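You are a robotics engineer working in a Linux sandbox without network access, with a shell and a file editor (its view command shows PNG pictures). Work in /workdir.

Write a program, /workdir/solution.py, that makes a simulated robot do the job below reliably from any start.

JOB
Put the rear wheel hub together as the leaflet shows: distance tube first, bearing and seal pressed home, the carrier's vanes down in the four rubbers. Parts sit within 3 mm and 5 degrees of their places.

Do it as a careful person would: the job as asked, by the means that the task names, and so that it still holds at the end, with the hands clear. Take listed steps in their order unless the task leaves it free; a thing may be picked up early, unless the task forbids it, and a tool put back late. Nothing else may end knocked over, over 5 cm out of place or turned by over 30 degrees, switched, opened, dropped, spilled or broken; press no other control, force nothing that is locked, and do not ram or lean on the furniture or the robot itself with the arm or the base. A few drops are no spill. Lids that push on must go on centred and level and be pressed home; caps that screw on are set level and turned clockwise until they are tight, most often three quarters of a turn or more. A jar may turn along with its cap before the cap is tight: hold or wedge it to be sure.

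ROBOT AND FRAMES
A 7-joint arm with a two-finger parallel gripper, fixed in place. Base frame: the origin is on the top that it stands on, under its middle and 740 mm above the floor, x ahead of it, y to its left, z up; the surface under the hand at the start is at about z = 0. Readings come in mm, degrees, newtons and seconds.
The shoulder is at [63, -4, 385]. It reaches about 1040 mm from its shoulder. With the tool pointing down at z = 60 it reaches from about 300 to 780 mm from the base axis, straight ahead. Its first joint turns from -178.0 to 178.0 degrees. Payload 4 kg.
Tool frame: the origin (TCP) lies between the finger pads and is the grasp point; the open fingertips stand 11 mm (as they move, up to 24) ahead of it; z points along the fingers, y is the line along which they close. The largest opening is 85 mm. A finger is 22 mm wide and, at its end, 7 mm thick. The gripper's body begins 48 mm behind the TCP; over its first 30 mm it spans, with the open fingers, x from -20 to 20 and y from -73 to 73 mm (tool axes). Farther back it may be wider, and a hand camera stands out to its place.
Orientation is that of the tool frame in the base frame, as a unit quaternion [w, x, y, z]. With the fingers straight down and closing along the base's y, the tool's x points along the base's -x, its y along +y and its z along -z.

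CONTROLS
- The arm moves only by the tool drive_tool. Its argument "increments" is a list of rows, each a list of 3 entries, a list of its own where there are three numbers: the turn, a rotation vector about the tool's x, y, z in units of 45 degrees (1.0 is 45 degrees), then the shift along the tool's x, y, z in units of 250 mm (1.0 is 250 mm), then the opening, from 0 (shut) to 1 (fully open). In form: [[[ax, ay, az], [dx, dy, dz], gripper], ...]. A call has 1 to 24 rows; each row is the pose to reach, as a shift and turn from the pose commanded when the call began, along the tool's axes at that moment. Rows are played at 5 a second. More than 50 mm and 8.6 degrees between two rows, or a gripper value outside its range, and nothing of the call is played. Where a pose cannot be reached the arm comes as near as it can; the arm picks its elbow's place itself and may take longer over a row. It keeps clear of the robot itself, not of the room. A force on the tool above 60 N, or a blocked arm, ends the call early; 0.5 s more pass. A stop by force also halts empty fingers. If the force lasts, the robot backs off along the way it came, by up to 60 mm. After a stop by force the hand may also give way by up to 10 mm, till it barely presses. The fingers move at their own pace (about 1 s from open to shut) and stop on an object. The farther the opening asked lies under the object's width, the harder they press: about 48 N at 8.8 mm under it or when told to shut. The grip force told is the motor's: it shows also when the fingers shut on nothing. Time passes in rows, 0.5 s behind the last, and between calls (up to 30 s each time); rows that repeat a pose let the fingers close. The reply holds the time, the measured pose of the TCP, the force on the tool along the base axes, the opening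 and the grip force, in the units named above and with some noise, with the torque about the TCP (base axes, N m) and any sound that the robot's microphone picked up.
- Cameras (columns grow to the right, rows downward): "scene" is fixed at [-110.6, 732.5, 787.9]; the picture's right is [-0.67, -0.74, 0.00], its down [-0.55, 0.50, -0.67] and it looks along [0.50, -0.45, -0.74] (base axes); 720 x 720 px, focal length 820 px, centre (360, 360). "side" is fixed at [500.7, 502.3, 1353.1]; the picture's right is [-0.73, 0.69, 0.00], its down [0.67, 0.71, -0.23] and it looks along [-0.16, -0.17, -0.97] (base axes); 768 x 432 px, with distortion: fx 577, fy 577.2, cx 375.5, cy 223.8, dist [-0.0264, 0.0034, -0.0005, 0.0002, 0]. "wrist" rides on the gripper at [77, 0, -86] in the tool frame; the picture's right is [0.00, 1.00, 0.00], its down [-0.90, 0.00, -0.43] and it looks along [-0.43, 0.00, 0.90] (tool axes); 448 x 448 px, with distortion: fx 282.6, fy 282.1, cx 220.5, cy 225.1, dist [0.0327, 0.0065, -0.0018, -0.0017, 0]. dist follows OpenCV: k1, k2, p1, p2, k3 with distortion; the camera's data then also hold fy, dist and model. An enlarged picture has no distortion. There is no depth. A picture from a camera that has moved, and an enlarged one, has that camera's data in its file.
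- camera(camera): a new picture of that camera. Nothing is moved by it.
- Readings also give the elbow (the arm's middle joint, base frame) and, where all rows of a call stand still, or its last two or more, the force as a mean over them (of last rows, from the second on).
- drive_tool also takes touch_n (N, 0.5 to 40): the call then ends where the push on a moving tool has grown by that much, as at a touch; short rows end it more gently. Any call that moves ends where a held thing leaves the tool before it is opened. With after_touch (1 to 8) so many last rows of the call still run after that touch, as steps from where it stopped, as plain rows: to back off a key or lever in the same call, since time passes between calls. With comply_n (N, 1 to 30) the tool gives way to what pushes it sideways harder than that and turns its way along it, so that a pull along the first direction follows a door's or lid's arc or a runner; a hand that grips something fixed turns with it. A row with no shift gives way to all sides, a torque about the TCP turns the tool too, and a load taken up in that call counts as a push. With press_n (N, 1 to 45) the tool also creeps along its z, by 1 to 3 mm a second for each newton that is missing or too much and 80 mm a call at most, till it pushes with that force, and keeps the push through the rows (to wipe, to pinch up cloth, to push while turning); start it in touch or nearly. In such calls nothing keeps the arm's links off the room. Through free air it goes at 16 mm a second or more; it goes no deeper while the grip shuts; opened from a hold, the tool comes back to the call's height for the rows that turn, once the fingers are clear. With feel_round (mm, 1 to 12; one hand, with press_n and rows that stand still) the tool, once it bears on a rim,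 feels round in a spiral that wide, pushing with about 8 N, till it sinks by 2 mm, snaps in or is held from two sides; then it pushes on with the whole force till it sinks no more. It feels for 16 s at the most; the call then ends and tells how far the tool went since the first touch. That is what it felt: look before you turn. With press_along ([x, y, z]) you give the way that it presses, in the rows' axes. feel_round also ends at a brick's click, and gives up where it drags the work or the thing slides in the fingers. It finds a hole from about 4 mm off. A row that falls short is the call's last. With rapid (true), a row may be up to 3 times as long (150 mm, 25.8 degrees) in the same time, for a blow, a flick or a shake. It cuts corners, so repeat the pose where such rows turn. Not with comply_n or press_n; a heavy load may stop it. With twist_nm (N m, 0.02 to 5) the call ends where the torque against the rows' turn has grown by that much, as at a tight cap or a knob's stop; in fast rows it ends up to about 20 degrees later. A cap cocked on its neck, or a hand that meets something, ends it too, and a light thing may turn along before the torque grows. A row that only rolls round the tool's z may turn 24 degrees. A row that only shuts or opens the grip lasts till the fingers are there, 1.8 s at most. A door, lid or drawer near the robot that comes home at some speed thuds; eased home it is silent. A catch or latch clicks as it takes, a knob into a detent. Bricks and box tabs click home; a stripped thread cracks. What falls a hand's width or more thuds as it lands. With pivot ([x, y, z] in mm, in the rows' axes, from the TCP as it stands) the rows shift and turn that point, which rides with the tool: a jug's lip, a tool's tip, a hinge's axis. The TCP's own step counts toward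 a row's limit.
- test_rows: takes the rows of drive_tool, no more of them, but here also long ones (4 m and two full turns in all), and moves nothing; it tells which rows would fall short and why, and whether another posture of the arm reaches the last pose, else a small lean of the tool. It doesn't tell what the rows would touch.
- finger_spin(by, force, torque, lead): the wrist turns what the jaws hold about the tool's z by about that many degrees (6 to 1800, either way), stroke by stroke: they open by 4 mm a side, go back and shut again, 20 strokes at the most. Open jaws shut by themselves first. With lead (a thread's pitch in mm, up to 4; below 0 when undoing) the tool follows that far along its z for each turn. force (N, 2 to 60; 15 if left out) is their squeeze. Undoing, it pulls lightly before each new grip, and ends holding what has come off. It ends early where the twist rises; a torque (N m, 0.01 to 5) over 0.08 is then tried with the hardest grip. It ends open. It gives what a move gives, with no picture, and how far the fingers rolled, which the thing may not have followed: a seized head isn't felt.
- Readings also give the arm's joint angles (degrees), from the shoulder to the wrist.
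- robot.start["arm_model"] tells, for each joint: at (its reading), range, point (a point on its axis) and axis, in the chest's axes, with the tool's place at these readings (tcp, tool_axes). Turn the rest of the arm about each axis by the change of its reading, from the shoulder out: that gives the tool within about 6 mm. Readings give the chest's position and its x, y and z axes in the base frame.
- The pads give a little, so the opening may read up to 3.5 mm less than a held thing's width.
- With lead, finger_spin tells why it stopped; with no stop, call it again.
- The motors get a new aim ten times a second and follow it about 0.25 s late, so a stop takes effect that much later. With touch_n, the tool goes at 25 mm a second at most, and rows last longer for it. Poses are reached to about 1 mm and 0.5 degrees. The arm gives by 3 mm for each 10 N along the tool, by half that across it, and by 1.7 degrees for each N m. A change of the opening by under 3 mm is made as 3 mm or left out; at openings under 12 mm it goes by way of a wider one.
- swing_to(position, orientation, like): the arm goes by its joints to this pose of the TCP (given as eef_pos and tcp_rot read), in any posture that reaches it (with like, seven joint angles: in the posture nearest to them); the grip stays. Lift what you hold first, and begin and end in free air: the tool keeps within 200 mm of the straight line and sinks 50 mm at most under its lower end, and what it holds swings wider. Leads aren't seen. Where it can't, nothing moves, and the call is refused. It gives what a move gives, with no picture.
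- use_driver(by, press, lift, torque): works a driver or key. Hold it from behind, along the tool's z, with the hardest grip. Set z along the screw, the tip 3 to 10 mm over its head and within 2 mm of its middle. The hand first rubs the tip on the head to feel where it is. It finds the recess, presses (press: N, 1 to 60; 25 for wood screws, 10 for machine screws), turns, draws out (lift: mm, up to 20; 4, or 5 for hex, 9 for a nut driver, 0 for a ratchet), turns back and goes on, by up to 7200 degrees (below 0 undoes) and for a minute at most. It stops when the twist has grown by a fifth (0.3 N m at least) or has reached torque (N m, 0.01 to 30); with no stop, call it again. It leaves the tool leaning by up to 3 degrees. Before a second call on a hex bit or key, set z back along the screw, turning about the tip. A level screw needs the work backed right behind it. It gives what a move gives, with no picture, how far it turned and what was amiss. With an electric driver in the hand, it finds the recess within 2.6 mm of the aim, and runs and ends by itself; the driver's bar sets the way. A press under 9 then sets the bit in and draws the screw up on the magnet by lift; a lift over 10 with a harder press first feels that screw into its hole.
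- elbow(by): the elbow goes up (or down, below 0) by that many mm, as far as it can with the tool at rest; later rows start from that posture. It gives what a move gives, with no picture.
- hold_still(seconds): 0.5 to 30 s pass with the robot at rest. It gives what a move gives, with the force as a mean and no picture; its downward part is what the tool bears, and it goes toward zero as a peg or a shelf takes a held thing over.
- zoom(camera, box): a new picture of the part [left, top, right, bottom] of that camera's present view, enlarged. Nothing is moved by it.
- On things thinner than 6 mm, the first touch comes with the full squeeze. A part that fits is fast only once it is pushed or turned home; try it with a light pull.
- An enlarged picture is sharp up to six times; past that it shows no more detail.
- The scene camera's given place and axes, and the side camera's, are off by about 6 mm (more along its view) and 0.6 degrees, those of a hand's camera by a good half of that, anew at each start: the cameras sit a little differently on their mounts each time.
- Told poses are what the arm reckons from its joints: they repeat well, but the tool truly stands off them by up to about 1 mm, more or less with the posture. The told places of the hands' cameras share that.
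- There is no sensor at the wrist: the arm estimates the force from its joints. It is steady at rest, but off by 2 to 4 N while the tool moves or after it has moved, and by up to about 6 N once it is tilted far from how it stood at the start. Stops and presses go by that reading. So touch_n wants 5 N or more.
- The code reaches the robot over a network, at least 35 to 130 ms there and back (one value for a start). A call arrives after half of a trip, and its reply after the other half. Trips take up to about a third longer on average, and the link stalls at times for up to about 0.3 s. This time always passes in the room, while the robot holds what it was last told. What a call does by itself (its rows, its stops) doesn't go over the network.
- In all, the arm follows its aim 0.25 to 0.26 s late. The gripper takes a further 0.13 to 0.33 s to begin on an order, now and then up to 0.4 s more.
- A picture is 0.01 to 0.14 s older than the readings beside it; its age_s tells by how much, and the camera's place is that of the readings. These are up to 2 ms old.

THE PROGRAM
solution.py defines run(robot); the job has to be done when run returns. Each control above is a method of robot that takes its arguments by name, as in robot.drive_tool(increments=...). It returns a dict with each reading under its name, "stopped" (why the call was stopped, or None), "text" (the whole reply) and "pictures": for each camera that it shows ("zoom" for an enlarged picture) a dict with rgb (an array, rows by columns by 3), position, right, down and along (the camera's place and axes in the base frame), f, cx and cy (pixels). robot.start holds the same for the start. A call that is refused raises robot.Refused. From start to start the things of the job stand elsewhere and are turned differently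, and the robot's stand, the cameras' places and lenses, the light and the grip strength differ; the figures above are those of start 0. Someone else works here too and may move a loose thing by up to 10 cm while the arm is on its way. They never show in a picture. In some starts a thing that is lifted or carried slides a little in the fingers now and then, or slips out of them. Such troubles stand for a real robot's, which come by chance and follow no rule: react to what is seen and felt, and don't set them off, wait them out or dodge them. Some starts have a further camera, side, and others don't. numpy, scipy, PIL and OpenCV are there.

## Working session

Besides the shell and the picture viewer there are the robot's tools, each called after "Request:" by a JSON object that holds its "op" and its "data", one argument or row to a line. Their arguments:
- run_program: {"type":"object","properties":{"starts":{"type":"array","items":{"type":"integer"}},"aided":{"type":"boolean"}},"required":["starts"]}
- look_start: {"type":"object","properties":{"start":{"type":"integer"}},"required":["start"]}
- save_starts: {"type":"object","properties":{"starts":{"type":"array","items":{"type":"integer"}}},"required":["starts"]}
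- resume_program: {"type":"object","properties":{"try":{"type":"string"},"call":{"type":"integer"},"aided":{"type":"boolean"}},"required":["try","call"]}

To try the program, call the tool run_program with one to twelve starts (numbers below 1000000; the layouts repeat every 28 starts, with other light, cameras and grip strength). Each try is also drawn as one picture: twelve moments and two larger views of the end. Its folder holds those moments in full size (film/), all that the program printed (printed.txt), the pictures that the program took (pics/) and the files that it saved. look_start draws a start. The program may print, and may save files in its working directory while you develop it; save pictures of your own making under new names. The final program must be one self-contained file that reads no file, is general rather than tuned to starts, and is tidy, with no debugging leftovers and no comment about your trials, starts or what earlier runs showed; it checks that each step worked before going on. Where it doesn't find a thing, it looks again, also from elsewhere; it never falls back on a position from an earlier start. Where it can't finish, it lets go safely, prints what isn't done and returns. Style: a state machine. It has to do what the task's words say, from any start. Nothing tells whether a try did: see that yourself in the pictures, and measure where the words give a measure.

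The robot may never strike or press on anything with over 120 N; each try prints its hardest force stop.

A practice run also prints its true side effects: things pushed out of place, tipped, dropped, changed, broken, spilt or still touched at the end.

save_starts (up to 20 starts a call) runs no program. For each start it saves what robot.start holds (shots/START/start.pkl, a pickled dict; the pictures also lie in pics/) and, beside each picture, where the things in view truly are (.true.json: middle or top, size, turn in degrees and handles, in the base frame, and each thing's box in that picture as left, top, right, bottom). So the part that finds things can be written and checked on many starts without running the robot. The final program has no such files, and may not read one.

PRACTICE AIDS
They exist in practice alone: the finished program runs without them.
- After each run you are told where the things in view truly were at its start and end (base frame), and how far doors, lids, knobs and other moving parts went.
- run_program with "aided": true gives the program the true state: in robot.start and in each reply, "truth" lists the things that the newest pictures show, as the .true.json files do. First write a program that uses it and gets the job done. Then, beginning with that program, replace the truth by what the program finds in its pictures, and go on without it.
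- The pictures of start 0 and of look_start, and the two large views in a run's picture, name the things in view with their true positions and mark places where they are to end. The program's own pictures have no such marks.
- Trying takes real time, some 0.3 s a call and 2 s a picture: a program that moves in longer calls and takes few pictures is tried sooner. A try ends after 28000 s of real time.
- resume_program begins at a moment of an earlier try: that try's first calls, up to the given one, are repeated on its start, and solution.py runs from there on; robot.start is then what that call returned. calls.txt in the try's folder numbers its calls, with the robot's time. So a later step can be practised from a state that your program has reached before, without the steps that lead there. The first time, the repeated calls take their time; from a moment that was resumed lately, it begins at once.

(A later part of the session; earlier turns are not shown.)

```bash
cd /workdir && cat src/a9_job.py
```

```text
# ---------------------------------------------------------------- the state machine

MOST_SETBACKS = 8           # for each part
MOST_PARKINGS = 12
MOST_SEARCHES = 3
MOST_PRESSES = 2
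HEAVY_REACH = 805.0         # farther out the shoulder cannot lift the carrier
# A part that catches on the rim of its seat is tried again so far along the tool's x and y.
NUDGES = ((0, 0), (-0.7, 0), (-0.4, 0.6), (-0.4, -0.6), (0.4, 0.6), (0.4, -0.6), (-1.3, 0))


class Job:
    """Each state is a method that returns the next state."""

    def __init__(self, robot):
        self.arm = Arm(robot)
        self.eyes = Eyes(robot, self.arm)
        self.bench = Bench(self.arm, self.eyes)
        # The last two arise where a picture shows too little to fit anything to.
        self.troubles = (Setback, robot.Refused, ValueError, cv2.error)
        self.todo = list(LEAFLET_ORDER)
        self.calibrated = False
        self.setbacks = 0
        self.place = None       # where the part stands on the bench
        self.grasp = None
        self.taken_at = None    # the tool's pose when it took the part
        self.held = None        # the part's pose in the tool frame
        self.parking = None     # where to stand the part, to take it anew
        self.seat = 0           # which of the part's seats it goes into
        self.grip_setbacks = 0
        self.catches = 0
        self.parkings = 0
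        self.searches = 0
        self.failed_grasps = []
        self.presses = 0        # since the part was let go in its seat
        self.pressed = False    # whether the last press brought it home
        self.astray = False     # whether it may have been left anywhere on the hub
        self.stray = None
        self.giving_up = False
        self.pockets = set()    # those whose rubbers are pressed home

    @property
    def part(self):
        return self.todo[0]

    def run(self):
        closing = {self.put_back: self.set_down, self.set_down: self.withdraw, self.withdraw: None}
        state = self.find_hub
        while state:
            try:
                state = state()
            except self.troubles as trouble:
                print(f"Setback in {state.__name__}: {trouble}.")
                self.setbacks += 1
                state = (closing.get(state, self.withdraw) if self.giving_up else
                         self.recover if self.setbacks <= MOST_SETBACKS else self.give_up)
        missing = ", ".join(part.name for part in self.todo)
        print(f"Not done: {missing}." if missing else "The hub is put together.")

    def find_hub(self):
        self.arm.rise(SAFE_HEIGHT)
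        self.bench.find_hub([HUB])
        return self.calibrate

    def calibrate(self):
        self.bench.calibrate_wrist()
        self.calibrated = True
        return self.inspect_hub

    def inspect_hub(self):
        """Sees from above whether the present part is seated, astray on the hub, or neither."""
        part, bench = self.part, self.bench
        capped = CARRIER not in self.todo or (part is CARRIER and self.pressed)
        view = bench.view_hub([CAPPED_HUB] if capped else [HUB] + [CAPPED_HUB] * (part is CARRIER))
        if part is RUBBER:
            seated = self.presses and self.seat in bench.filled_pockets(view)
        else:
            seated = (self.presses or self.astray) and bench.shows_in_hub(view, part)
        if seated and self.pressed:
            bench.note_tidy(view)
            return self.tick_off
        if seated and self.presses < MOST_PRESSES:
            return self.press_home
        if self.pressed:
            raise Setback("it does not show in its seat")
        if not (self.presses or self.astray):
            bench.note_tidy(view)
        self.presses, self.stray = 0, bench.stray_in(view, part)
        return self.find_part if self.stray is None else self.take_off_hub

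    def tick_off(self):
        part = self.todo.pop(0)
        print(f"The {part.name} is in its place.")
        if part is RUBBER:
            self.pockets.add(self.seat)
        self.setbacks = self.parkings = self.searches = self.presses = 0
        self.astray = self.pressed = False
        return self.find_part if self.todo else self.withdraw

    def take_off_hub(self):
        """Takes a part that lies astray on the hub, by what stands above all that belongs there."""
        arm, part = self.arm, self.part
        middle, across, width = self.stray
        outwards = heading(middle - self.bench.top[:3, 3])
        radius = apart(pose_of(middle), self.bench.top)
        floor = max(part.entry, RUBBER.home * (part is RUBBER)) + 1
        flat_seal = part is SEAL and width > 28
        if self.bench.shape is CAPPED_HUB and radius > 28:
            # On the sprocket the fingers have to pass by the boss.
            middle = middle + unit(outwards) * max((48 if flat_seal else 38) - radius, 0)
            floor, across = (SPROCKET_HEIGHT if flat_seal else NUT_HEIGHT) + 1.5, outwards + 90
        tool = min((pose_of([*middle[:2], floor + fingertip(0)], pointing_down(across + turn))
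                    for turn in (-90, 90)), key=arm.strain)
        arm.opening = min(max(width, part.width) + 24, WIDEST)
        arm.travel(raised(tool, 65))
        if arm.lower(tool[2, 3]) > 2:
            arm.lift(4)
        arm.grip(SEAL_SQUASHED if flat_seal else 0)
        arm.lift(30, step=6)
        if arm.width < 4 or arm.squeeze < 1.5:
            print(f"The {part.name} could not be taken off the hub.")
            return self.find_part
        arm.load = arm.width
        return self.put_back

    def find_part(self):
        self.arm.rise(SAFE_HEIGHT + 30 * self.arm.flipped)
        self.arm.unflip()
        self.arm.opening = WIDEST
        self.place = self.bench.find(self.part)
        self.grip_setbacks = self.catches = 0
        return self.feel_fingers if self.place is None else self.plan_grasp

    def feel_fingers(self):
        """A part that is nowhere to be seen may be caught on a finger."""
        self.arm.grip(0)
        if self.arm.width > 4 and self.taken_at is not None:
            self.arm.load = self.arm.width
            return self.put_back
        print(f"The {self.part.name} is nowhere to be seen.")
        self.searches += 1
        self.arm.opening = WIDEST
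        return self.inspect_hub if self.searches < MOST_SEARCHES else self.give_up

    def open_seats(self):
        return {index: seat for index, seat in enumerate(self.bench.seats(self.part))
                if self.part is not RUBBER or index not in self.pockets}

    def plan_grasp(self):
        """Chooses how to take the part, and where to stand it if that grip cannot put it in."""
        def further_cost(grasp, held):
            failures = sum(abs(wrap(grasp.yaw - other.yaw)) < 20
                           and abs(grasp.pitch - other.pitch) < 8 for other in self.failed_grasps)
            return 5 * failures ** 2 + (
                choose_placing(self.arm, self.open_seats(), held)[0] if grasp.direct else 0)

        space = self.bench.room_round(self.part, self.place)
        self.grasp = choose_grasp(self.arm, space, self.part, self.place, further_cost)
        if self.grasp is None:
            raise Setback("it is out of reach")
        self.parking = None
        return self.approach if self.grasp.direct else self.plan_parking

    def plan_parking(self):
        held = inverse(self.grasp.tool(self.part, self.place)) @ self.place
        space, places = self.bench.room_to_park(self.part, self.place)
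        self.parking = choose_parking(self.arm, space, self.part, self.grasp, held, places)
        if self.parking is None:
            raise Setback("there is no room to take it anew")
        return self.approach

    def approach(self):
        """Brings the open fingers round the part, looking again on the way down."""
        arm, part = self.arm, self.part
        top = 2 * middle_of(part, self.place)[2]

        def over_part(gap):
            tool = self.grasp.tool(part, self.place)
            return raised(tool, top + gap - apply(tool, finger_corners(arm.opening))[:, 2].min())

        gaps = (max(72 - top, 20), 8)
        self.failed_grasps.append(self.grasp)   # until it proves good
        arm.opening = self.grasp.opening
        arm.travel(over_part(gaps[0]))
        for gap in gaps:
            if gap != gaps[0] and arm.lower(over_part(gap)[2, 3]) > 3:
                raise Setback("the hand met something on the way down")
            if stands(self.place):
                self.place, score = self.bench.measure(part, self.place, 5)
                if score < 0.42:
                    self.failed_grasps.pop()
                    raise Setback("it is no longer where it was")
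            arm.settle(over_part(gap))
        if arm.lower(self.grasp.tool(part, self.place)[2, 3]) > 2:
            raise Setback("the fingers met something beside it")
        return self.take

    def take(self):
        self.arm.grip(self.grasp.shut)
        self.taken_at, self.stray, self.astray = self.arm.pose, None, False
        self.held = inverse(self.arm.pose) @ self.place
        self.arm.load = self.grasp.width
        self.arm.check_hold()
        self.failed_grasps = []
        self.bench.forget(self.place)
        too_far = np.hypot(*self.arm.pose[:2, 3]) - HEAVY_REACH
        if self.part is CARRIER and too_far > 0:
            inwards = too_far * unit(heading(-self.arm.pose[:, 3]))
            self.arm.move(raised(shifted(self.arm.aim, inwards), 3), step=6)
        self.arm.lift(15, step=8)
        return self.carry

    def look_in_hand(self, size):
        """Updates how the part is held; returns the view, with the part hidden."""
        top = (self.arm.pose @ self.held)[:3, 3]
        view = self.eyes.wrist(top - [0, 0, self.part.height / 3], size)
        pose, score = fit_held(view, self.part, view.tool @ self.held)
        if score < 0.3:
            raise Setback("it cannot be made out in the hand")
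        self.held = inverse(view.tool) @ pose
        view.hide_part(self.part, pose)
        return view

    def carry(self):
        self.arm.rise(CARRY_HEIGHT)
        if self.parking is not None:
            return self.park
        self.look_in_hand(2 * self.part.radius + 50)
        strain, self.seat = choose_placing(self.arm, self.open_seats(), self.held)
        if not np.isfinite(strain):
            raise Setback("the hand cannot bring it to its seat")
        return self.align

    def tool_at(self, top):
        """The tool's pose that has the part over its seat, with its top at this height."""
        seat = raised(self.bench.seats(self.part)[self.seat], top - self.part.home)
        return seat @ inverse(self.held) @ pose_of([*NUDGES[self.catches % len(NUDGES)], 0])

    def align(self):
        """Sees the part and the hub in one picture and brings the one over the other."""
        arm, part = self.arm, self.part
        hover = max(part.entry, RUBBER.home * bool(self.pockets)) + part.height + 8
        # The carrier would hide the hub, so the hub is seen from beside it.
        tool = self.tool_at(hover + 12)
        back = (65 - self.grasp.pitch) * (part is CARRIER)
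        arm.travel(shifted(tool, -back * unit(heading(tool[:, 0]))), CARRY_HEIGHT)
        if part is CARRIER:
            view = self.eyes.wrist(self.bench.hub[:3, 3], 170)
            view.hide_part(part, view.tool @ self.held)
            if not self.bench.refit_hub(view, 5):
                raise Setback("the hub is not where it was")
        for _ in range(4):
            arm.settle(self.tool_at(hover))
            view = self.look_in_hand(2 * part.radius + 90)
            if part is not CARRIER and not self.bench.refit_hub(view, 4):
                raise Setback("the hub is not where it was")
            if part is COLLAR:
                self.bench.refit_hub(view, 0.6, SEAL)
            if apart(self.tool_at(hover), arm.pose) < 1.4:
                arm.settle(self.tool_at(hover))
                return self.insert
        raise Setback("it does not come to rest over its seat")

    def insert(self):
        """Lowers the part as far as the fingers can follow it."""
        arm, part = self.arm, self.part
        finger_drop = -apply(inverse(self.held), finger_corners(arm.width))[:, 2].min()
        top = max(part.home - 1, part.entry + 0.8 + finger_drop)
        height = self.tool_at(top)[2, 3]
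        way_in = part.entry + part.height - top
        for push in part.pushes:
            left = arm.lower(height - 1.2, touch=push, step=min(push / 4, 4)) - 1.2
            if not 1.5 < left < way_in + 1:
                break
        if left < max(1.8, way_in / 2):
            return self.let_go
        self.catches += 1
        if self.catches % len(NUDGES) == 0:
            raise Setback("it does not go into its seat")
        return self.align

    def release(self, margin):
        """Opens by a margin and lifts off. A finger that stands in the seal goes to its middle."""
        self.arm.load = None
        self.arm.grip(self.arm.width + (6.4 if self.arm.width < 14 else margin))
        self.arm.lift(self.part.depth + 12)

    def let_go(self):
        self.release(8)
        return self.press_home

    def park(self):
        """Stands the part on the bench, to take it anew."""
        tool = self.parking @ inverse(self.held)
        self.arm.travel(raised(tool, 65), SAFE_HEIGHT if self.grasp.tipping else CARRY_HEIGHT)
        if self.arm.lower(tool[2, 3] - 8) > (25 if self.grasp.tipping else 16):
            raise Setback("something is in the way on the bench")
        self.release(self.grasp.opening - self.arm.width)
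        self.bench.leads.append((1.0, self.part, self.parking))
        self.parkings += 1
        return self.inspect_hub if self.parkings < MOST_PARKINGS else self.give_up

    def press_home(self):
        """Presses on the part with the fingertips, harder till it is at its height or snaps."""
        arm, part = self.arm, self.part
        seat = self.bench.seats(part)[self.seat if part is RUBBER else 0]
        tip = fingertip(part.press_opening)
        yaws = (heading(seat[:, 0]) + np.array([-90, 90]) if part is RUBBER
                else tilt_and_yaw(arm.aim)[1] + np.arange(0, 360, 30))
        tools = [pose_of(seat[:3, 3] + [0, 0, tip + 32], pointing_down(yaw)) for yaw in yaws]
        tool = min(tools, key=lambda tool: arm.strain(tool)
                   + np.linalg.norm(tool[:3, 0] - arm.aim[:3, 0]))
        arm.rise(tool[2, 3])
        arm.opening = part.press_opening
        arm.move(tool)
        arm.settle(tool)
        arm.heard = ""
        self.presses += 1
        if arm.lower(part.home + tip - 4.5) < 2:
            self.presses = MOST_PRESSES
            raise Setback("the fingers do not feel it in its seat")
        for force in part.press_forces:
            proud = arm.press(force) - tip - part.home
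            if "snap" in arm.heard or proud < (-2 if part.snaps else 1):
                break
        arm.lift(25)
        if proud > (2 if "snap" in arm.heard else 0.7 if part.snaps else 1.5):
            raise Setback(f"it stands {proud:.1f} mm proud")
        self.pressed = True
        return self.inspect_hub

    def recover(self):
        """Goes on with a part that is still held; else clears the hand and looks anew."""
        self.arm.grip(self.arm.opening)
        self.pressed = False
        if self.arm.holding:
            self.grip_setbacks += 1
            return self.carry if self.grip_setbacks < 2 and self.stray is None else self.put_back
        if self.arm.load is not None or self.presses:
            self.bench.fallen[self.part] = [upright([*self.arm.pose[:2, 3], 0])]
            self.astray = True
        self.arm.load = None
        self.arm.grip(max(self.arm.opening, self.arm.width + 6))
        self.arm.rise(SAFE_HEIGHT)
        return self.inspect_hub if self.calibrated else self.find_hub

    def put_back(self):
        """Brings the part back over the place that it was taken from."""
        self.arm.travel(raised(self.taken_at, 80), CARRY_HEIGHT)
        return self.set_down

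    def set_down(self):
        """Lowers the part till it touches, however it is held, and lets go."""
        arm = self.arm
        arm.lower(arm.pose[2, 3] + 2 - apply(arm.pose, finger_corners(arm.width))[:, 2].min())
        self.release(20)
        self.bench.fallen[self.part] = [upright([*arm.pose[:2, 3], 0])]
        self.parkings += 1
        self.giving_up |= self.parkings >= MOST_PARKINGS
        return self.withdraw if self.giving_up else self.inspect_hub

    def give_up(self):
        self.giving_up = True
        return self.put_back if self.arm.holding else self.withdraw

    def withdraw(self):
        if self.arm.load is not None:
            self.release(20)
        self.arm.rise(SAFE_HEIGHT)


def run(robot):
    Job(robot).run()
```

```bash
cd /workdir && cat src/a1_base.py src/a2_arm.py src/a3_parts.py
```

```text
"""Puts the rear wheel hub together: tube, bearing, rubbers, carrier, seal, collar.

Lengths are in mm, angles in degrees, forces in N. A pose is a 4 x 4 matrix in
the base frame. A part's own frame lies in the middle of its top face, z up.
"""
import contextlib
import functools
import itertools
from dataclasses import dataclass, replace

import cv2
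import numpy as np
from scipy.spatial.transform import Rotation


class Setback(Exception):
    """A step did not go as planned; the state machine recovers from it."""


# ---------------------------------------------------------------- poses

def pose_of(position, rotation=np.eye(3)):
    pose = np.eye(4)
    pose[:3, :3], pose[:3, 3] = rotation, position
    return pose


def rotation_of(vector):
    return Rotation.from_rotvec(vector, degrees=True).as_matrix()


def vector_of(rotation):
    return Rotation.from_matrix(rotation).as_rotvec(degrees=True)


def twist(six):
    """The pose of a shift (first three numbers) and a rotation vector."""
    return pose_of(six[:3], rotation_of(six[3:]))


def upright(position, yaw=0.0):
    return pose_of(position, rotation_of([0, 0, yaw]))


def inverse(pose):
    return pose_of(-pose[:3, :3].T @ pose[:3, 3], pose[:3, :3].T)


def apply(pose, points):
    return np.asarray(points, float) @ pose[:3, :3].T + pose[:3, 3]


def shifted(pose, shift):
    return pose_of(pose[:3, 3] + shift, pose[:3, :3])


def raised(pose, by):
    return shifted(pose, [0, 0, by])


def wrap(angle):
    return (angle + 180) % 360 - 180


def heading(vector):
    return np.degrees(np.arctan2(vector[1], vector[0]))


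def unit(angle):
    return np.array([np.cos(np.radians(angle)), np.sin(np.radians(angle)), 0 * angle]).T


def apart(pose, other):
    """The level distance between two poses."""
    return np.linalg.norm(pose[:2, 3] - other[:2, 3])


def lean_of(pose):
    """How far the pose's z axis is off the vertical."""
    return np.degrees(np.arccos(min(abs(pose[2, 2]), 1.0)))


def pointing_down(yaw, pitch=0.0):
    """The tool's rotation with the camera out at heading yaw; pitch lowers the camera."""
    return rotation_of([0, 0, yaw]) @ np.diag([1.0, -1.0, -1.0]) @ rotation_of([0, -pitch, 0])


def tilt_and_yaw(pose):
    """Splits a tool's rotation into a tilt about a level axis and a yaw."""
    axis = np.cross([0, 0, -1.0], pose[:3, 2])
    size = np.linalg.norm(axis)
    tilt = axis / max(size, 1e-12) * np.degrees(np.arctan2(size, -pose[2, 2]))
    return tilt, heading(rotation_of(-tilt) @ pose[:3, 0])


def box_corners(*sides):
    return np.array(list(itertools.product(*sides)), float)


# ---------------------------------------------------------------- arm and hand

SHOULDER = np.array([60.0, 0.0, 384.8])
UPPER_ARM, FOREARM, WRIST_TO_TCP = 420.8, 314.3, 309.5
WRIST_REACH = (272.0, 722.0)
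WRIST_OFF_AXIS = 260.0  # any nearer, and the elbow leans back over the base
LEFTMOST = 98.0         # beyond this azimuth the arm meets the pole on its base plate
GIVE = 0.45             # mm that the arm gives for each N along the tool
WIDEST = 85.0
FINGER_HALF_WIDTH, FINGER_THICKNESS = 11.0, 7.0
SAFE_HEIGHT = 300.0     # with the TCP this high, the fingers clear the leaflet
CARRY_HEIGHT = 205.0    # with the TCP this high, the hand's body and camera clear it


def fingertip(opening):
    """How far the fingertips stand ahead of the TCP."""
    return 23.6 - 12.6 * (max(opening - 10, 0) / 75) ** 2


def finger_boxes(opening):
    """The fingers and their links, as x, y and z ranges in the tool frame."""
    tip, inner = fingertip(opening), opening / 2
    layers = [(FINGER_HALF_WIDTH, FINGER_THICKNESS, (tip - 10, tip)),
              (FINGER_HALF_WIDTH, 14, (tip - 37, tip - 10)), (16, 30, (-50, tip - 37))]
    return [((-half, half), (side * inner, side * (inner + thick)), span)
            for side in (-1, 1) for half, thick, span in layers]


def finger_corners(opening):
    return np.concatenate([box_corners(*box) for box in finger_boxes(opening)])


@functools.lru_cache
def hand_points(opening):
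    """Points that fill the hand, its camera and the wrist."""
    span = max(62, opening / 2 + 30)
    boxes = finger_boxes(opening) + [
        ((-20, 20), (-span, span), (-80, -48)), ((-38, 38), (-42, 42), (-310, -80)),
        ((62, 105), (-24, 24), (-125, -75)), ((-62, -38), (-24, 24), (-150, -90)),
        ((38, 80), (-47, 47), (-175, -145))]
    return np.concatenate([
        box_corners(*(np.linspace(a, b, int(abs(b - a) / 19) + 2) for a, b in box))
        for box in boxes])


def wrist_of(pose):
    return pose[:3, 3] - WRIST_TO_TCP * pose[:3, 2] - SHOULDER


def posture(pose):
    """The joint angles for a tool pose with the elbow up, or None if out of reach."""
    wrist = wrist_of(pose)
    reach = np.linalg.norm(wrist)
    azimuth = heading(wrist)
    if (not WRIST_REACH[0] <= reach <= WRIST_REACH[1] or np.hypot(*wrist[:2]) < WRIST_OFF_AXIS
            or not -LEFTMOST - 30 < azimuth < LEFTMOST):
        return None
    shoulder = np.degrees(np.arccos(wrist[2] / reach) - np.arccos(
        (reach ** 2 + UPPER_ARM ** 2 - FOREARM ** 2) / (2 * reach * UPPER_ARM)))
    elbow = np.degrees(np.arccos(
        (reach ** 2 - UPPER_ARM ** 2 - FOREARM ** 2) / (2 * UPPER_ARM * FOREARM)))
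    forearm = rotation_of([0, 0, azimuth]) @ rotation_of([0, shoulder + elbow, 0])
    hand = forearm.T @ pose[:3, :3]
    swivel = (heading(hand[:, 2]) + 90) % 180 - 90
    hand = rotation_of([0, 0, -swivel]) @ hand
    bend = np.degrees(np.arctan2(hand[0, 2], hand[2, 2]))
    roll = np.degrees(np.arctan2(hand[1, 0], -hand[1, 1]))
    return np.array([azimuth, shoulder, 0, elbow, -swivel, bend, roll])


class Arm:
    """Straight, guarded moves in the base frame."""

    def __init__(self, robot):
        self.robot = robot
        self.heard = ""
        self.load = None        # the width of what the fingers should be holding
        self.read(robot.start)
        self.aim = self.pose
        self.opening = min(self.width, WIDEST)

    def read(self, reply):
        w, x, y, z = reply["tcp_rot"]
        self.pose = pose_of(reply["eef_pos"], Rotation.from_quat([x, y, z, w]).as_matrix())
        self.joints = np.array(reply["joint angles"])
        self.elbow = np.array(reply["elbow"])
        self.width, self.squeeze = reply["grip_width"], reply["grip_force"]
        self.push = reply["ft_force"][2]
        self.stopped = reply.get("stopped") or ""
        self.heard += reply.get("text", "").partition("heard:")[2]

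    @property
    def flipped(self):
        """Whether the wrist has turned over, which shifts the last joint by half a turn."""
        return abs(self.joints[4]) > 90

    @property
    def holding(self):
        return self.load is not None and abs(self.width - self.load) < 4 and self.squeeze > 1.5

    def check_hold(self):
        if self.load is not None and not self.holding:
            raise Setback("it is not in the fingers")

    def roll_for(self, pose):
        """The last joint's angle at a pose, or None if the arm cannot take the pose."""
        joints = posture(pose)
        return None if joints is None else wrap(joints[6] + 180 * self.flipped)

    def strain(self, *poses):
        """How awkward the worst of these poses is: 0 is easy, infinite is impossible."""
        worst = 0
        for pose in poses:
            joints, wrist = posture(pose), wrist_of(pose)
            if joints is None or abs(joints[5]) > 110:
                return np.inf
            swivel, bend = abs(joints[4]), joints[5]
            roll = abs(wrap(joints[6] + 180 * self.flipped))
            excesses = (roll / 110, (roll - 140) / 8, (swivel - (65 if bend > 0 else 20)) / 8,
                        (325 - np.hypot(*wrist[:2])) / 35, (np.linalg.norm(wrist) - 680) / 40)
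            worst = max(worst, sum(max(excess, 0) ** 2 for excess in excesses))
        return worst

    def drive(self, path, **options):
        """Plays poses as rows; tells whether all of them were played."""
        for first in range(0, len(path), 24):
            chunk = path[first:first + 24]
            steps = [inverse(self.aim) @ pose for pose in chunk]
            rows = [[(vector_of(step[:3, :3]) / 45).tolist(), (step[:3, 3] / 250).tolist(),
                     self.opening / WIDEST] for step in steps]
            self.read(self.robot.drive_tool(increments=rows, **options))
            self.aim = chunk[-1]
            miss = inverse(self.aim) @ self.pose
            off = np.linalg.norm(miss[:3, 3]) > 4 or np.linalg.norm(vector_of(miss[:3, :3])) > 3
            if self.stopped or (off and not options):
                self.aim = self.pose
                return False
        return True

    def path_to(self, goal, step):
        """A straight path, turning the way that keeps the last joint within its range."""
        (tilt, yaw), (end_tilt, end_yaw) = tilt_and_yaw(self.aim), tilt_and_yaw(goal)
        turn = wrap(end_yaw - yaw)
        roll, end_roll = self.roll_for(self.aim), self.roll_for(goal)
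        if abs(turn) > 10 and end_roll is not None:
            roll = self.joints[6] + (0 if roll is None else wrap(roll - self.joints[6]))
            likely = end_roll - roll + wrap(heading(wrist_of(goal)) - heading(wrist_of(self.aim)))
            turn = likely + wrap(turn - likely)
        shift = goal[:3, 3] - self.aim[:3, 3]
        count = int(max(np.linalg.norm(shift) / step,
                        (abs(turn) + np.linalg.norm(end_tilt - tilt)) / 8)) + 1
        path = [pose_of(self.aim[:3, 3] + part * shift,
                        rotation_of(tilt + part * (end_tilt - tilt))
                        @ pointing_down(yaw + part * turn))
                for part in np.linspace(0, 1, count + 1)[1:]]
        nearest = min(320, *(np.hypot(*wrist_of(pose)[:2]) for pose in (self.aim, goal)))
        path = [self.within_reach(pose, nearest) for pose in path[:-1]] + [goal]
        for index in range(200):    # where the path bends round the base, its steps grow
            pair = [self.aim, *path][index:index + 2]
            while len(pair) == 2 and apart(*pair) > 38 and len(path) < 200:
                halfway = pose_of((pair[0] + pair[1])[:3, 3] / 2, pair[1][:3, :3])
                pair[1] = self.within_reach(halfway, nearest)
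                path.insert(index, pair[1])
        return path + [goal]

    @staticmethod
    def within_reach(pose, nearest=WRIST_OFF_AXIS):
        """Moves a waypoint level, so that the wrist is neither too near nor too far."""
        wrist = wrist_of(pose)
        level = np.linalg.norm(wrist[:2])
        near, far = (np.sqrt(max(reach ** 2 - wrist[2] ** 2, nearest ** 2))
                     for reach in WRIST_REACH)
        return shifted(pose, unit(heading(wrist)) * (np.clip(level, near, far) - level))

    def move(self, goal, step=35):
        """Goes to a pose through free air."""
        for _ in range(4):
            arrived = self.drive(self.path_to(goal, step))
            self.check_hold()
            if arrived:
                return
            if self.stopped and "left the tool" not in self.stopped:
                raise Setback(f"a move was {self.stopped}")
        raise Setback("the arm fell short of a pose")

    def rise(self, height):
        if self.pose[2, 3] < height - 2:
            self.move(self.within_reach(raised(self.aim, height - self.aim[2, 3])), step=20)

    def travel(self, goal, height=SAFE_HEIGHT):
        """Goes up to a height, across and down to a pose."""
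        self.rise(height)
        if goal[2, 3] < height - 2:
            self.move(self.within_reach(raised(goal, height - goal[2, 3])))
            self.elbow_up()
        self.move(goal)
        self.elbow_up()

    def settle(self, goal):
        """Goes to a nearby pose and trims out what the joints leave over."""
        self.move(goal, step=15)
        for _ in range(3):
            shift = goal[:3, 3] - self.pose[:3, 3]
            turn = vector_of(goal[:3, :3] @ self.pose[:3, :3].T)
            if np.linalg.norm(shift[:2]) < 0.45 and np.abs(turn).max() < 0.4:
                break
            self.drive([pose_of(self.aim[:3, 3] + 0.6 * shift,
                                rotation_of(0.6 * turn) @ self.aim[:3, :3])] * 2)

    def lower(self, height, touch=8, step=4):
        """Lowers the TCP to a height or to a touch; returns what is left of the way."""
        goal = raised(self.aim, height - self.pose[2, 3])
        self.drive(self.path_to(goal, step), touch_n=touch)
        self.check_hold()
        return self.pose[2, 3] - height

    def lift(self, by, step=15):
        self.move(raised(self.aim, by + self.pose[2, 3] - self.aim[2, 3]), step)

    def grip(self, opening):
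        self.opening = float(np.clip(opening, 0, WIDEST))
        for _ in range(2):
            if self.drive([self.aim] * 3):
                break

    def press(self, force):
        """Pushes straight down with a force; returns the height that the TCP comes to."""
        down = self.aim[:3, :3].T @ [0, 0, -1.0]
        steady = min(force, 45)
        self.drive([self.aim] * 10, press_n=steady, press_along=down.tolist())
        self.aim = raised(self.pose, -GIVE * steady)
        if force > steady:
            self.drive([raised(self.aim, -GIVE * (force - steady))] * 4)
            self.aim = raised(self.pose, -GIVE * force)
        return self.pose[2, 3]

    def elbow_up(self):
        """Brings the elbow back over the arm if it has wandered to a side."""
        if abs((self.elbow - SHOULDER) @ unit(heading(wrist_of(self.pose)) + 90)) > 45:
            self.read(self.robot.elbow(by=300))

    def unflip(self):
        """Turns the wrist back if it has turned over, by way of a nearly straight wrist."""
        wrist = wrist_of(self.aim)
        rotation = pointing_down(heading(wrist), -40)
        goal = pose_of(SHOULDER + wrist + WRIST_TO_TCP * rotation[:, 2], rotation)
        if self.flipped and posture(goal) is not None:
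            with contextlib.suppress(self.robot.Refused):
                self.read(self.robot.swing_to(
                    position=goal[:3, 3].tolist(), like=posture(goal).tolist(),
                    orientation=np.roll(Rotation.from_matrix(rotation).as_quat(), 1).tolist()))
                self.aim = self.pose if self.stopped else goal


# ---------------------------------------------------------------- the parts

@dataclass(frozen=True)
class Part:
    name: str
    height: float
    radius: float
    colour: str
    rings: tuple = ()       # its round edges, as (radius, z)
    face: tuple = (0, 0)    # the radii between which the colour shows from above
    home: float = 0.0       # the height of its top in the finished hub
    entry: float = 0.0      # the height of the rim that its foot goes through
    width: float = 0.0      # the gripper's opening on it
    depth: float = 0.0      # how far below its top the fingertips take it
    most_pitch: float = 0.0  # the tool's steepest pitch with which it can be put in
    pushes: tuple = (8, 20)  # the forces up to which it is lowered in the fingers
    press_opening: float = 0.0
    press_forces: tuple = (10,)
    snaps: bool = False
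    tips: tuple = ()        # the turns about its y axis in which it can lie when fallen

    @property
    def sided(self):
        return 180 in self.tips


HUB = Part("hub", 78, 73, "grey", face=(57, 66), home=78,
           rings=((19.7, 0), (28.97, 0), (57.35, 0), (61.7, 0),
                  (18.7, -1), (29.95, -1), (56.35, -1), (62.55, -1)))
TUBE = Part("distance tube", 55, 10, "grey", face=(6.6, 9.2),
            rings=((6.4, 0), (9.25, 0), (10.1, -0.9)),
            home=69.5, entry=78, width=20, depth=9, most_pitch=50, tips=(90,))
BEARING = Part("bearing", 12, 18.5, "grey", face=(15.7, 18),
               rings=((6.45, 0), (8.85, 0), (15.6, 0), (17.9, 0)),
               home=82, entry=78, width=36.7, depth=7, most_pitch=10,
               press_opening=24, press_forces=(30, 45, 54), snaps=True, tips=(90,))
RUBBER = Part("rubber", 28, 38, "black",
              home=86, entry=78, width=25.3, depth=11, most_pitch=10,
              pushes=(24, 36), press_forces=(28, 42), tips=(90, 180, 270))
CARRIER = Part("sprocket carrier", 54, 73, "grey", face=(19, 64),
               rings=((18.65, 0), (23.55, 0), (17.6, -1), (34.9, -20)),
               home=120, entry=86, width=48, depth=13, most_pitch=28,
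               pushes=(14, 26), press_opening=34, press_forces=(25, 42))
SEAL = Part("dust seal", 9, 17.5, "red", face=(13, 17.2),
            rings=((13.7, 0), (14.9, 0), (15.8, 0), (17.5, -1), (12.45, -1)),
            home=124.3, entry=120, width=9.9, depth=5.5, most_pitch=0,
            press_opening=22, press_forces=(30, 45, 54), snaps=True, tips=(90, 180))
COLLAR = Part("collar", 25, 12.4, "gold", face=(6.8, 11.8),
              rings=((6.45, 0), (11.5, 0), (12.3, -0.9)),
              home=135.3, entry=124.3, width=24.8, depth=9, most_pitch=50,
              pushes=(6,), press_forces=(15, 30), tips=(90,))
CAPPED_HUB = replace(CARRIER, name="hub with its carrier", height=CARRIER.home)
LEAFLET_ORDER = (TUBE, BEARING, RUBBER, RUBBER, RUBBER, RUBBER, CARRIER, SEAL, COLLAR)

SPROCKET_HEIGHT = 98.0      # of its top in the finished hub
NUT_HEIGHT = 104.4          # of the nuts' tops on it
SEAL_SQUASHED = 21          # the opening that holds the seal from outside
POCKET_RADIUS = 40.2        # from the hub's axis to a seated rubber's origin
RUBBER_WAIST = 2.0          # from a rubber's origin out to the middle of the grip
RUBBER_LENGTH = 73.0
RUBBER_SQUASH = 0.955       # its width in the grip, as a share of its free width
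LOBE_SIDE = [(-8.7, 4.9), (15.4, 4.9), (13.3, 16.2), (8.5, 27.1), (1.4, 37), (-15.4, 20.3)]
LOBE_END = [(-7.8, 6), (14.1, 5.6), (12.1, 15.9), (7.65, 26.4), (1.6, 35), (-13.5, 19.8)]
LOBE = np.array([(x, y, z) for polygon, z in (
    (LOBE_END, -28), (LOBE_SIDE, -25.8), (LOBE_SIDE, -2.2), (LOBE_END, 0)) for x, y in polygon])
RUBBER_BODIES = (LOBE, LOBE * [1, -1, 1], box_corners((-6.3, 11.9), (-6, 6), (-28, -24.7)))

# An outline is an array of points on a part's edges, each with a second point just beside it.


def ring_outline(radius, z, middle=(0, 0)):
    angles = np.linspace(0, 360, int(30 + 1.2 * radius), endpoint=False)
    return radius * np.stack([unit(angles), unit(angles + 1)], axis=1) + [*middle, z]


def line_outline(start, end):
    parts = np.linspace(0.12, 0.88, int(np.linalg.norm(np.subtract(end, start)) / 1.6) + 2)
    return start + (parts[:, None, None] + [[0], [0.01]]) * np.subtract(end, start)


def fourfold(outline, first=0.0):
    return np.concatenate([apply(upright([0, 0, 0], first + 90 * k), outline) for k in range(4)])


RIBS = fourfold(np.concatenate([line_outline([31, y, z], [56, y, z]) for y, z in (
    (1.6, 0), (-1.6, 0), (2.5, -0.9), (-2.5, -0.9))]), 45)
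HEXAGON = [46, 0, -16.6] + 6.25 * unit(np.arange(30.0, 391, 60))
NUTS = fourfold(np.concatenate([ring_outline(3.95, -15.6, (46, 0)),
                                *map(line_outline, HEXAGON, HEXAGON[1:])]))


def hulls_of(view, bodies, pose):
    return [cv2.convexHull(view.project(apply(pose, body)).astype(np.float32)) for body in bodies]


def rings_of(part):
    return np.concatenate([ring_outline(*ring) for ring in part.rings])


def outline_of(part, view, pose):
    """The edges to look for: a standing round part's rings, or else the silhouette."""
    if part.rings and stands(pose):
        return rings_of(part)
    bodies = bodies_of(part)
    hulls, kept = hulls_of(view, bodies, pose), []
    for body, own in zip(bodies[:2], hulls):
        pixels = view.project(apply(pose, body)).astype(np.float32)
        corners = body[cv2.convexHull(pixels, returnPoints=False).ravel()]
        edge = np.concatenate([line_outline(a, b) for a, b in zip(corners, np.roll(corners, 1, 0))])
        kept += [pair for pair, pixel in zip(edge, view.project(apply(pose, edge[:, 0])))
                 if all(cv2.pointPolygonTest(hull, pixel.tolist(), True) < -1
                        for hull in hulls if hull is not own)]
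    return np.array(kept)


def flank_of(part, view, pose):
    """The two sides of a plain cylinder and the near arc of its foot."""
    towards = heading(apply(inverse(pose), view.eye[:3, 3]))
    foot = ring_outline(part.radius - 0.3, 0.4 - part.height)
    sides = [line_outline(rim - [0, 0, 1], rim - [0, 0, part.height])
             for rim in part.radius * unit(towards + np.array([-84.0, 84.0]))]
    return np.concatenate([foot[foot[:, 0] @ unit(towards) > 0.2 * part.radius], *sides])


def bodies_of(part):
    """Convex point sets that make up a part."""
    if part is RUBBER:
        return RUBBER_BODIES
    layers = [(part.radius, 0, -part.height)]
    if part is HUB:
        layers = [(63, 8, -29), (part.radius, -27, -part.height)]
    elif part.rings == CARRIER.rings:
        layers = [(25, 0, -20), (part.radius, -20, -part.height)]
    circle = unit(np.arange(0, 360, 15))
    return [np.concatenate([radius * circle + [0, 0, z] for z in ends]) for radius, *ends in layers]


def patches_of(part):
    """Sets of bodies that may show in a fallen part's colour; bare steel mirrors the bench."""
    if part.colour != "grey":
        return [bodies_of(part)]
    size = [part.radius, part.radius, part.height - 1]
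    return [[box_corners((-0.8, -0.5), (-half, half), (-1, 0)) * size - [0, 0, 0.5]]
            for half in (0.5, 0.65, 0.8)]


def stands(pose):
    return pose[2, 2] > 0.5


def middle_of(part, pose):
    return apply(pose, [0, 0, -part.height / 2])


def to_rest(part, pose, place):
    """The shift that sets a part down on the bench with its middle over a place."""
    lowest = apply(pose, np.concatenate(bodies_of(part)))[:, 2].min()
    return np.array([*(place - middle_of(part, pose))[:2], -lowest])


def tips_needed(part, pose):
    """The quarter turns that it takes to stand a part the right way up."""
    return round(1 - (pose[2, 2] if part.sided else abs(pose[2, 2])))
```

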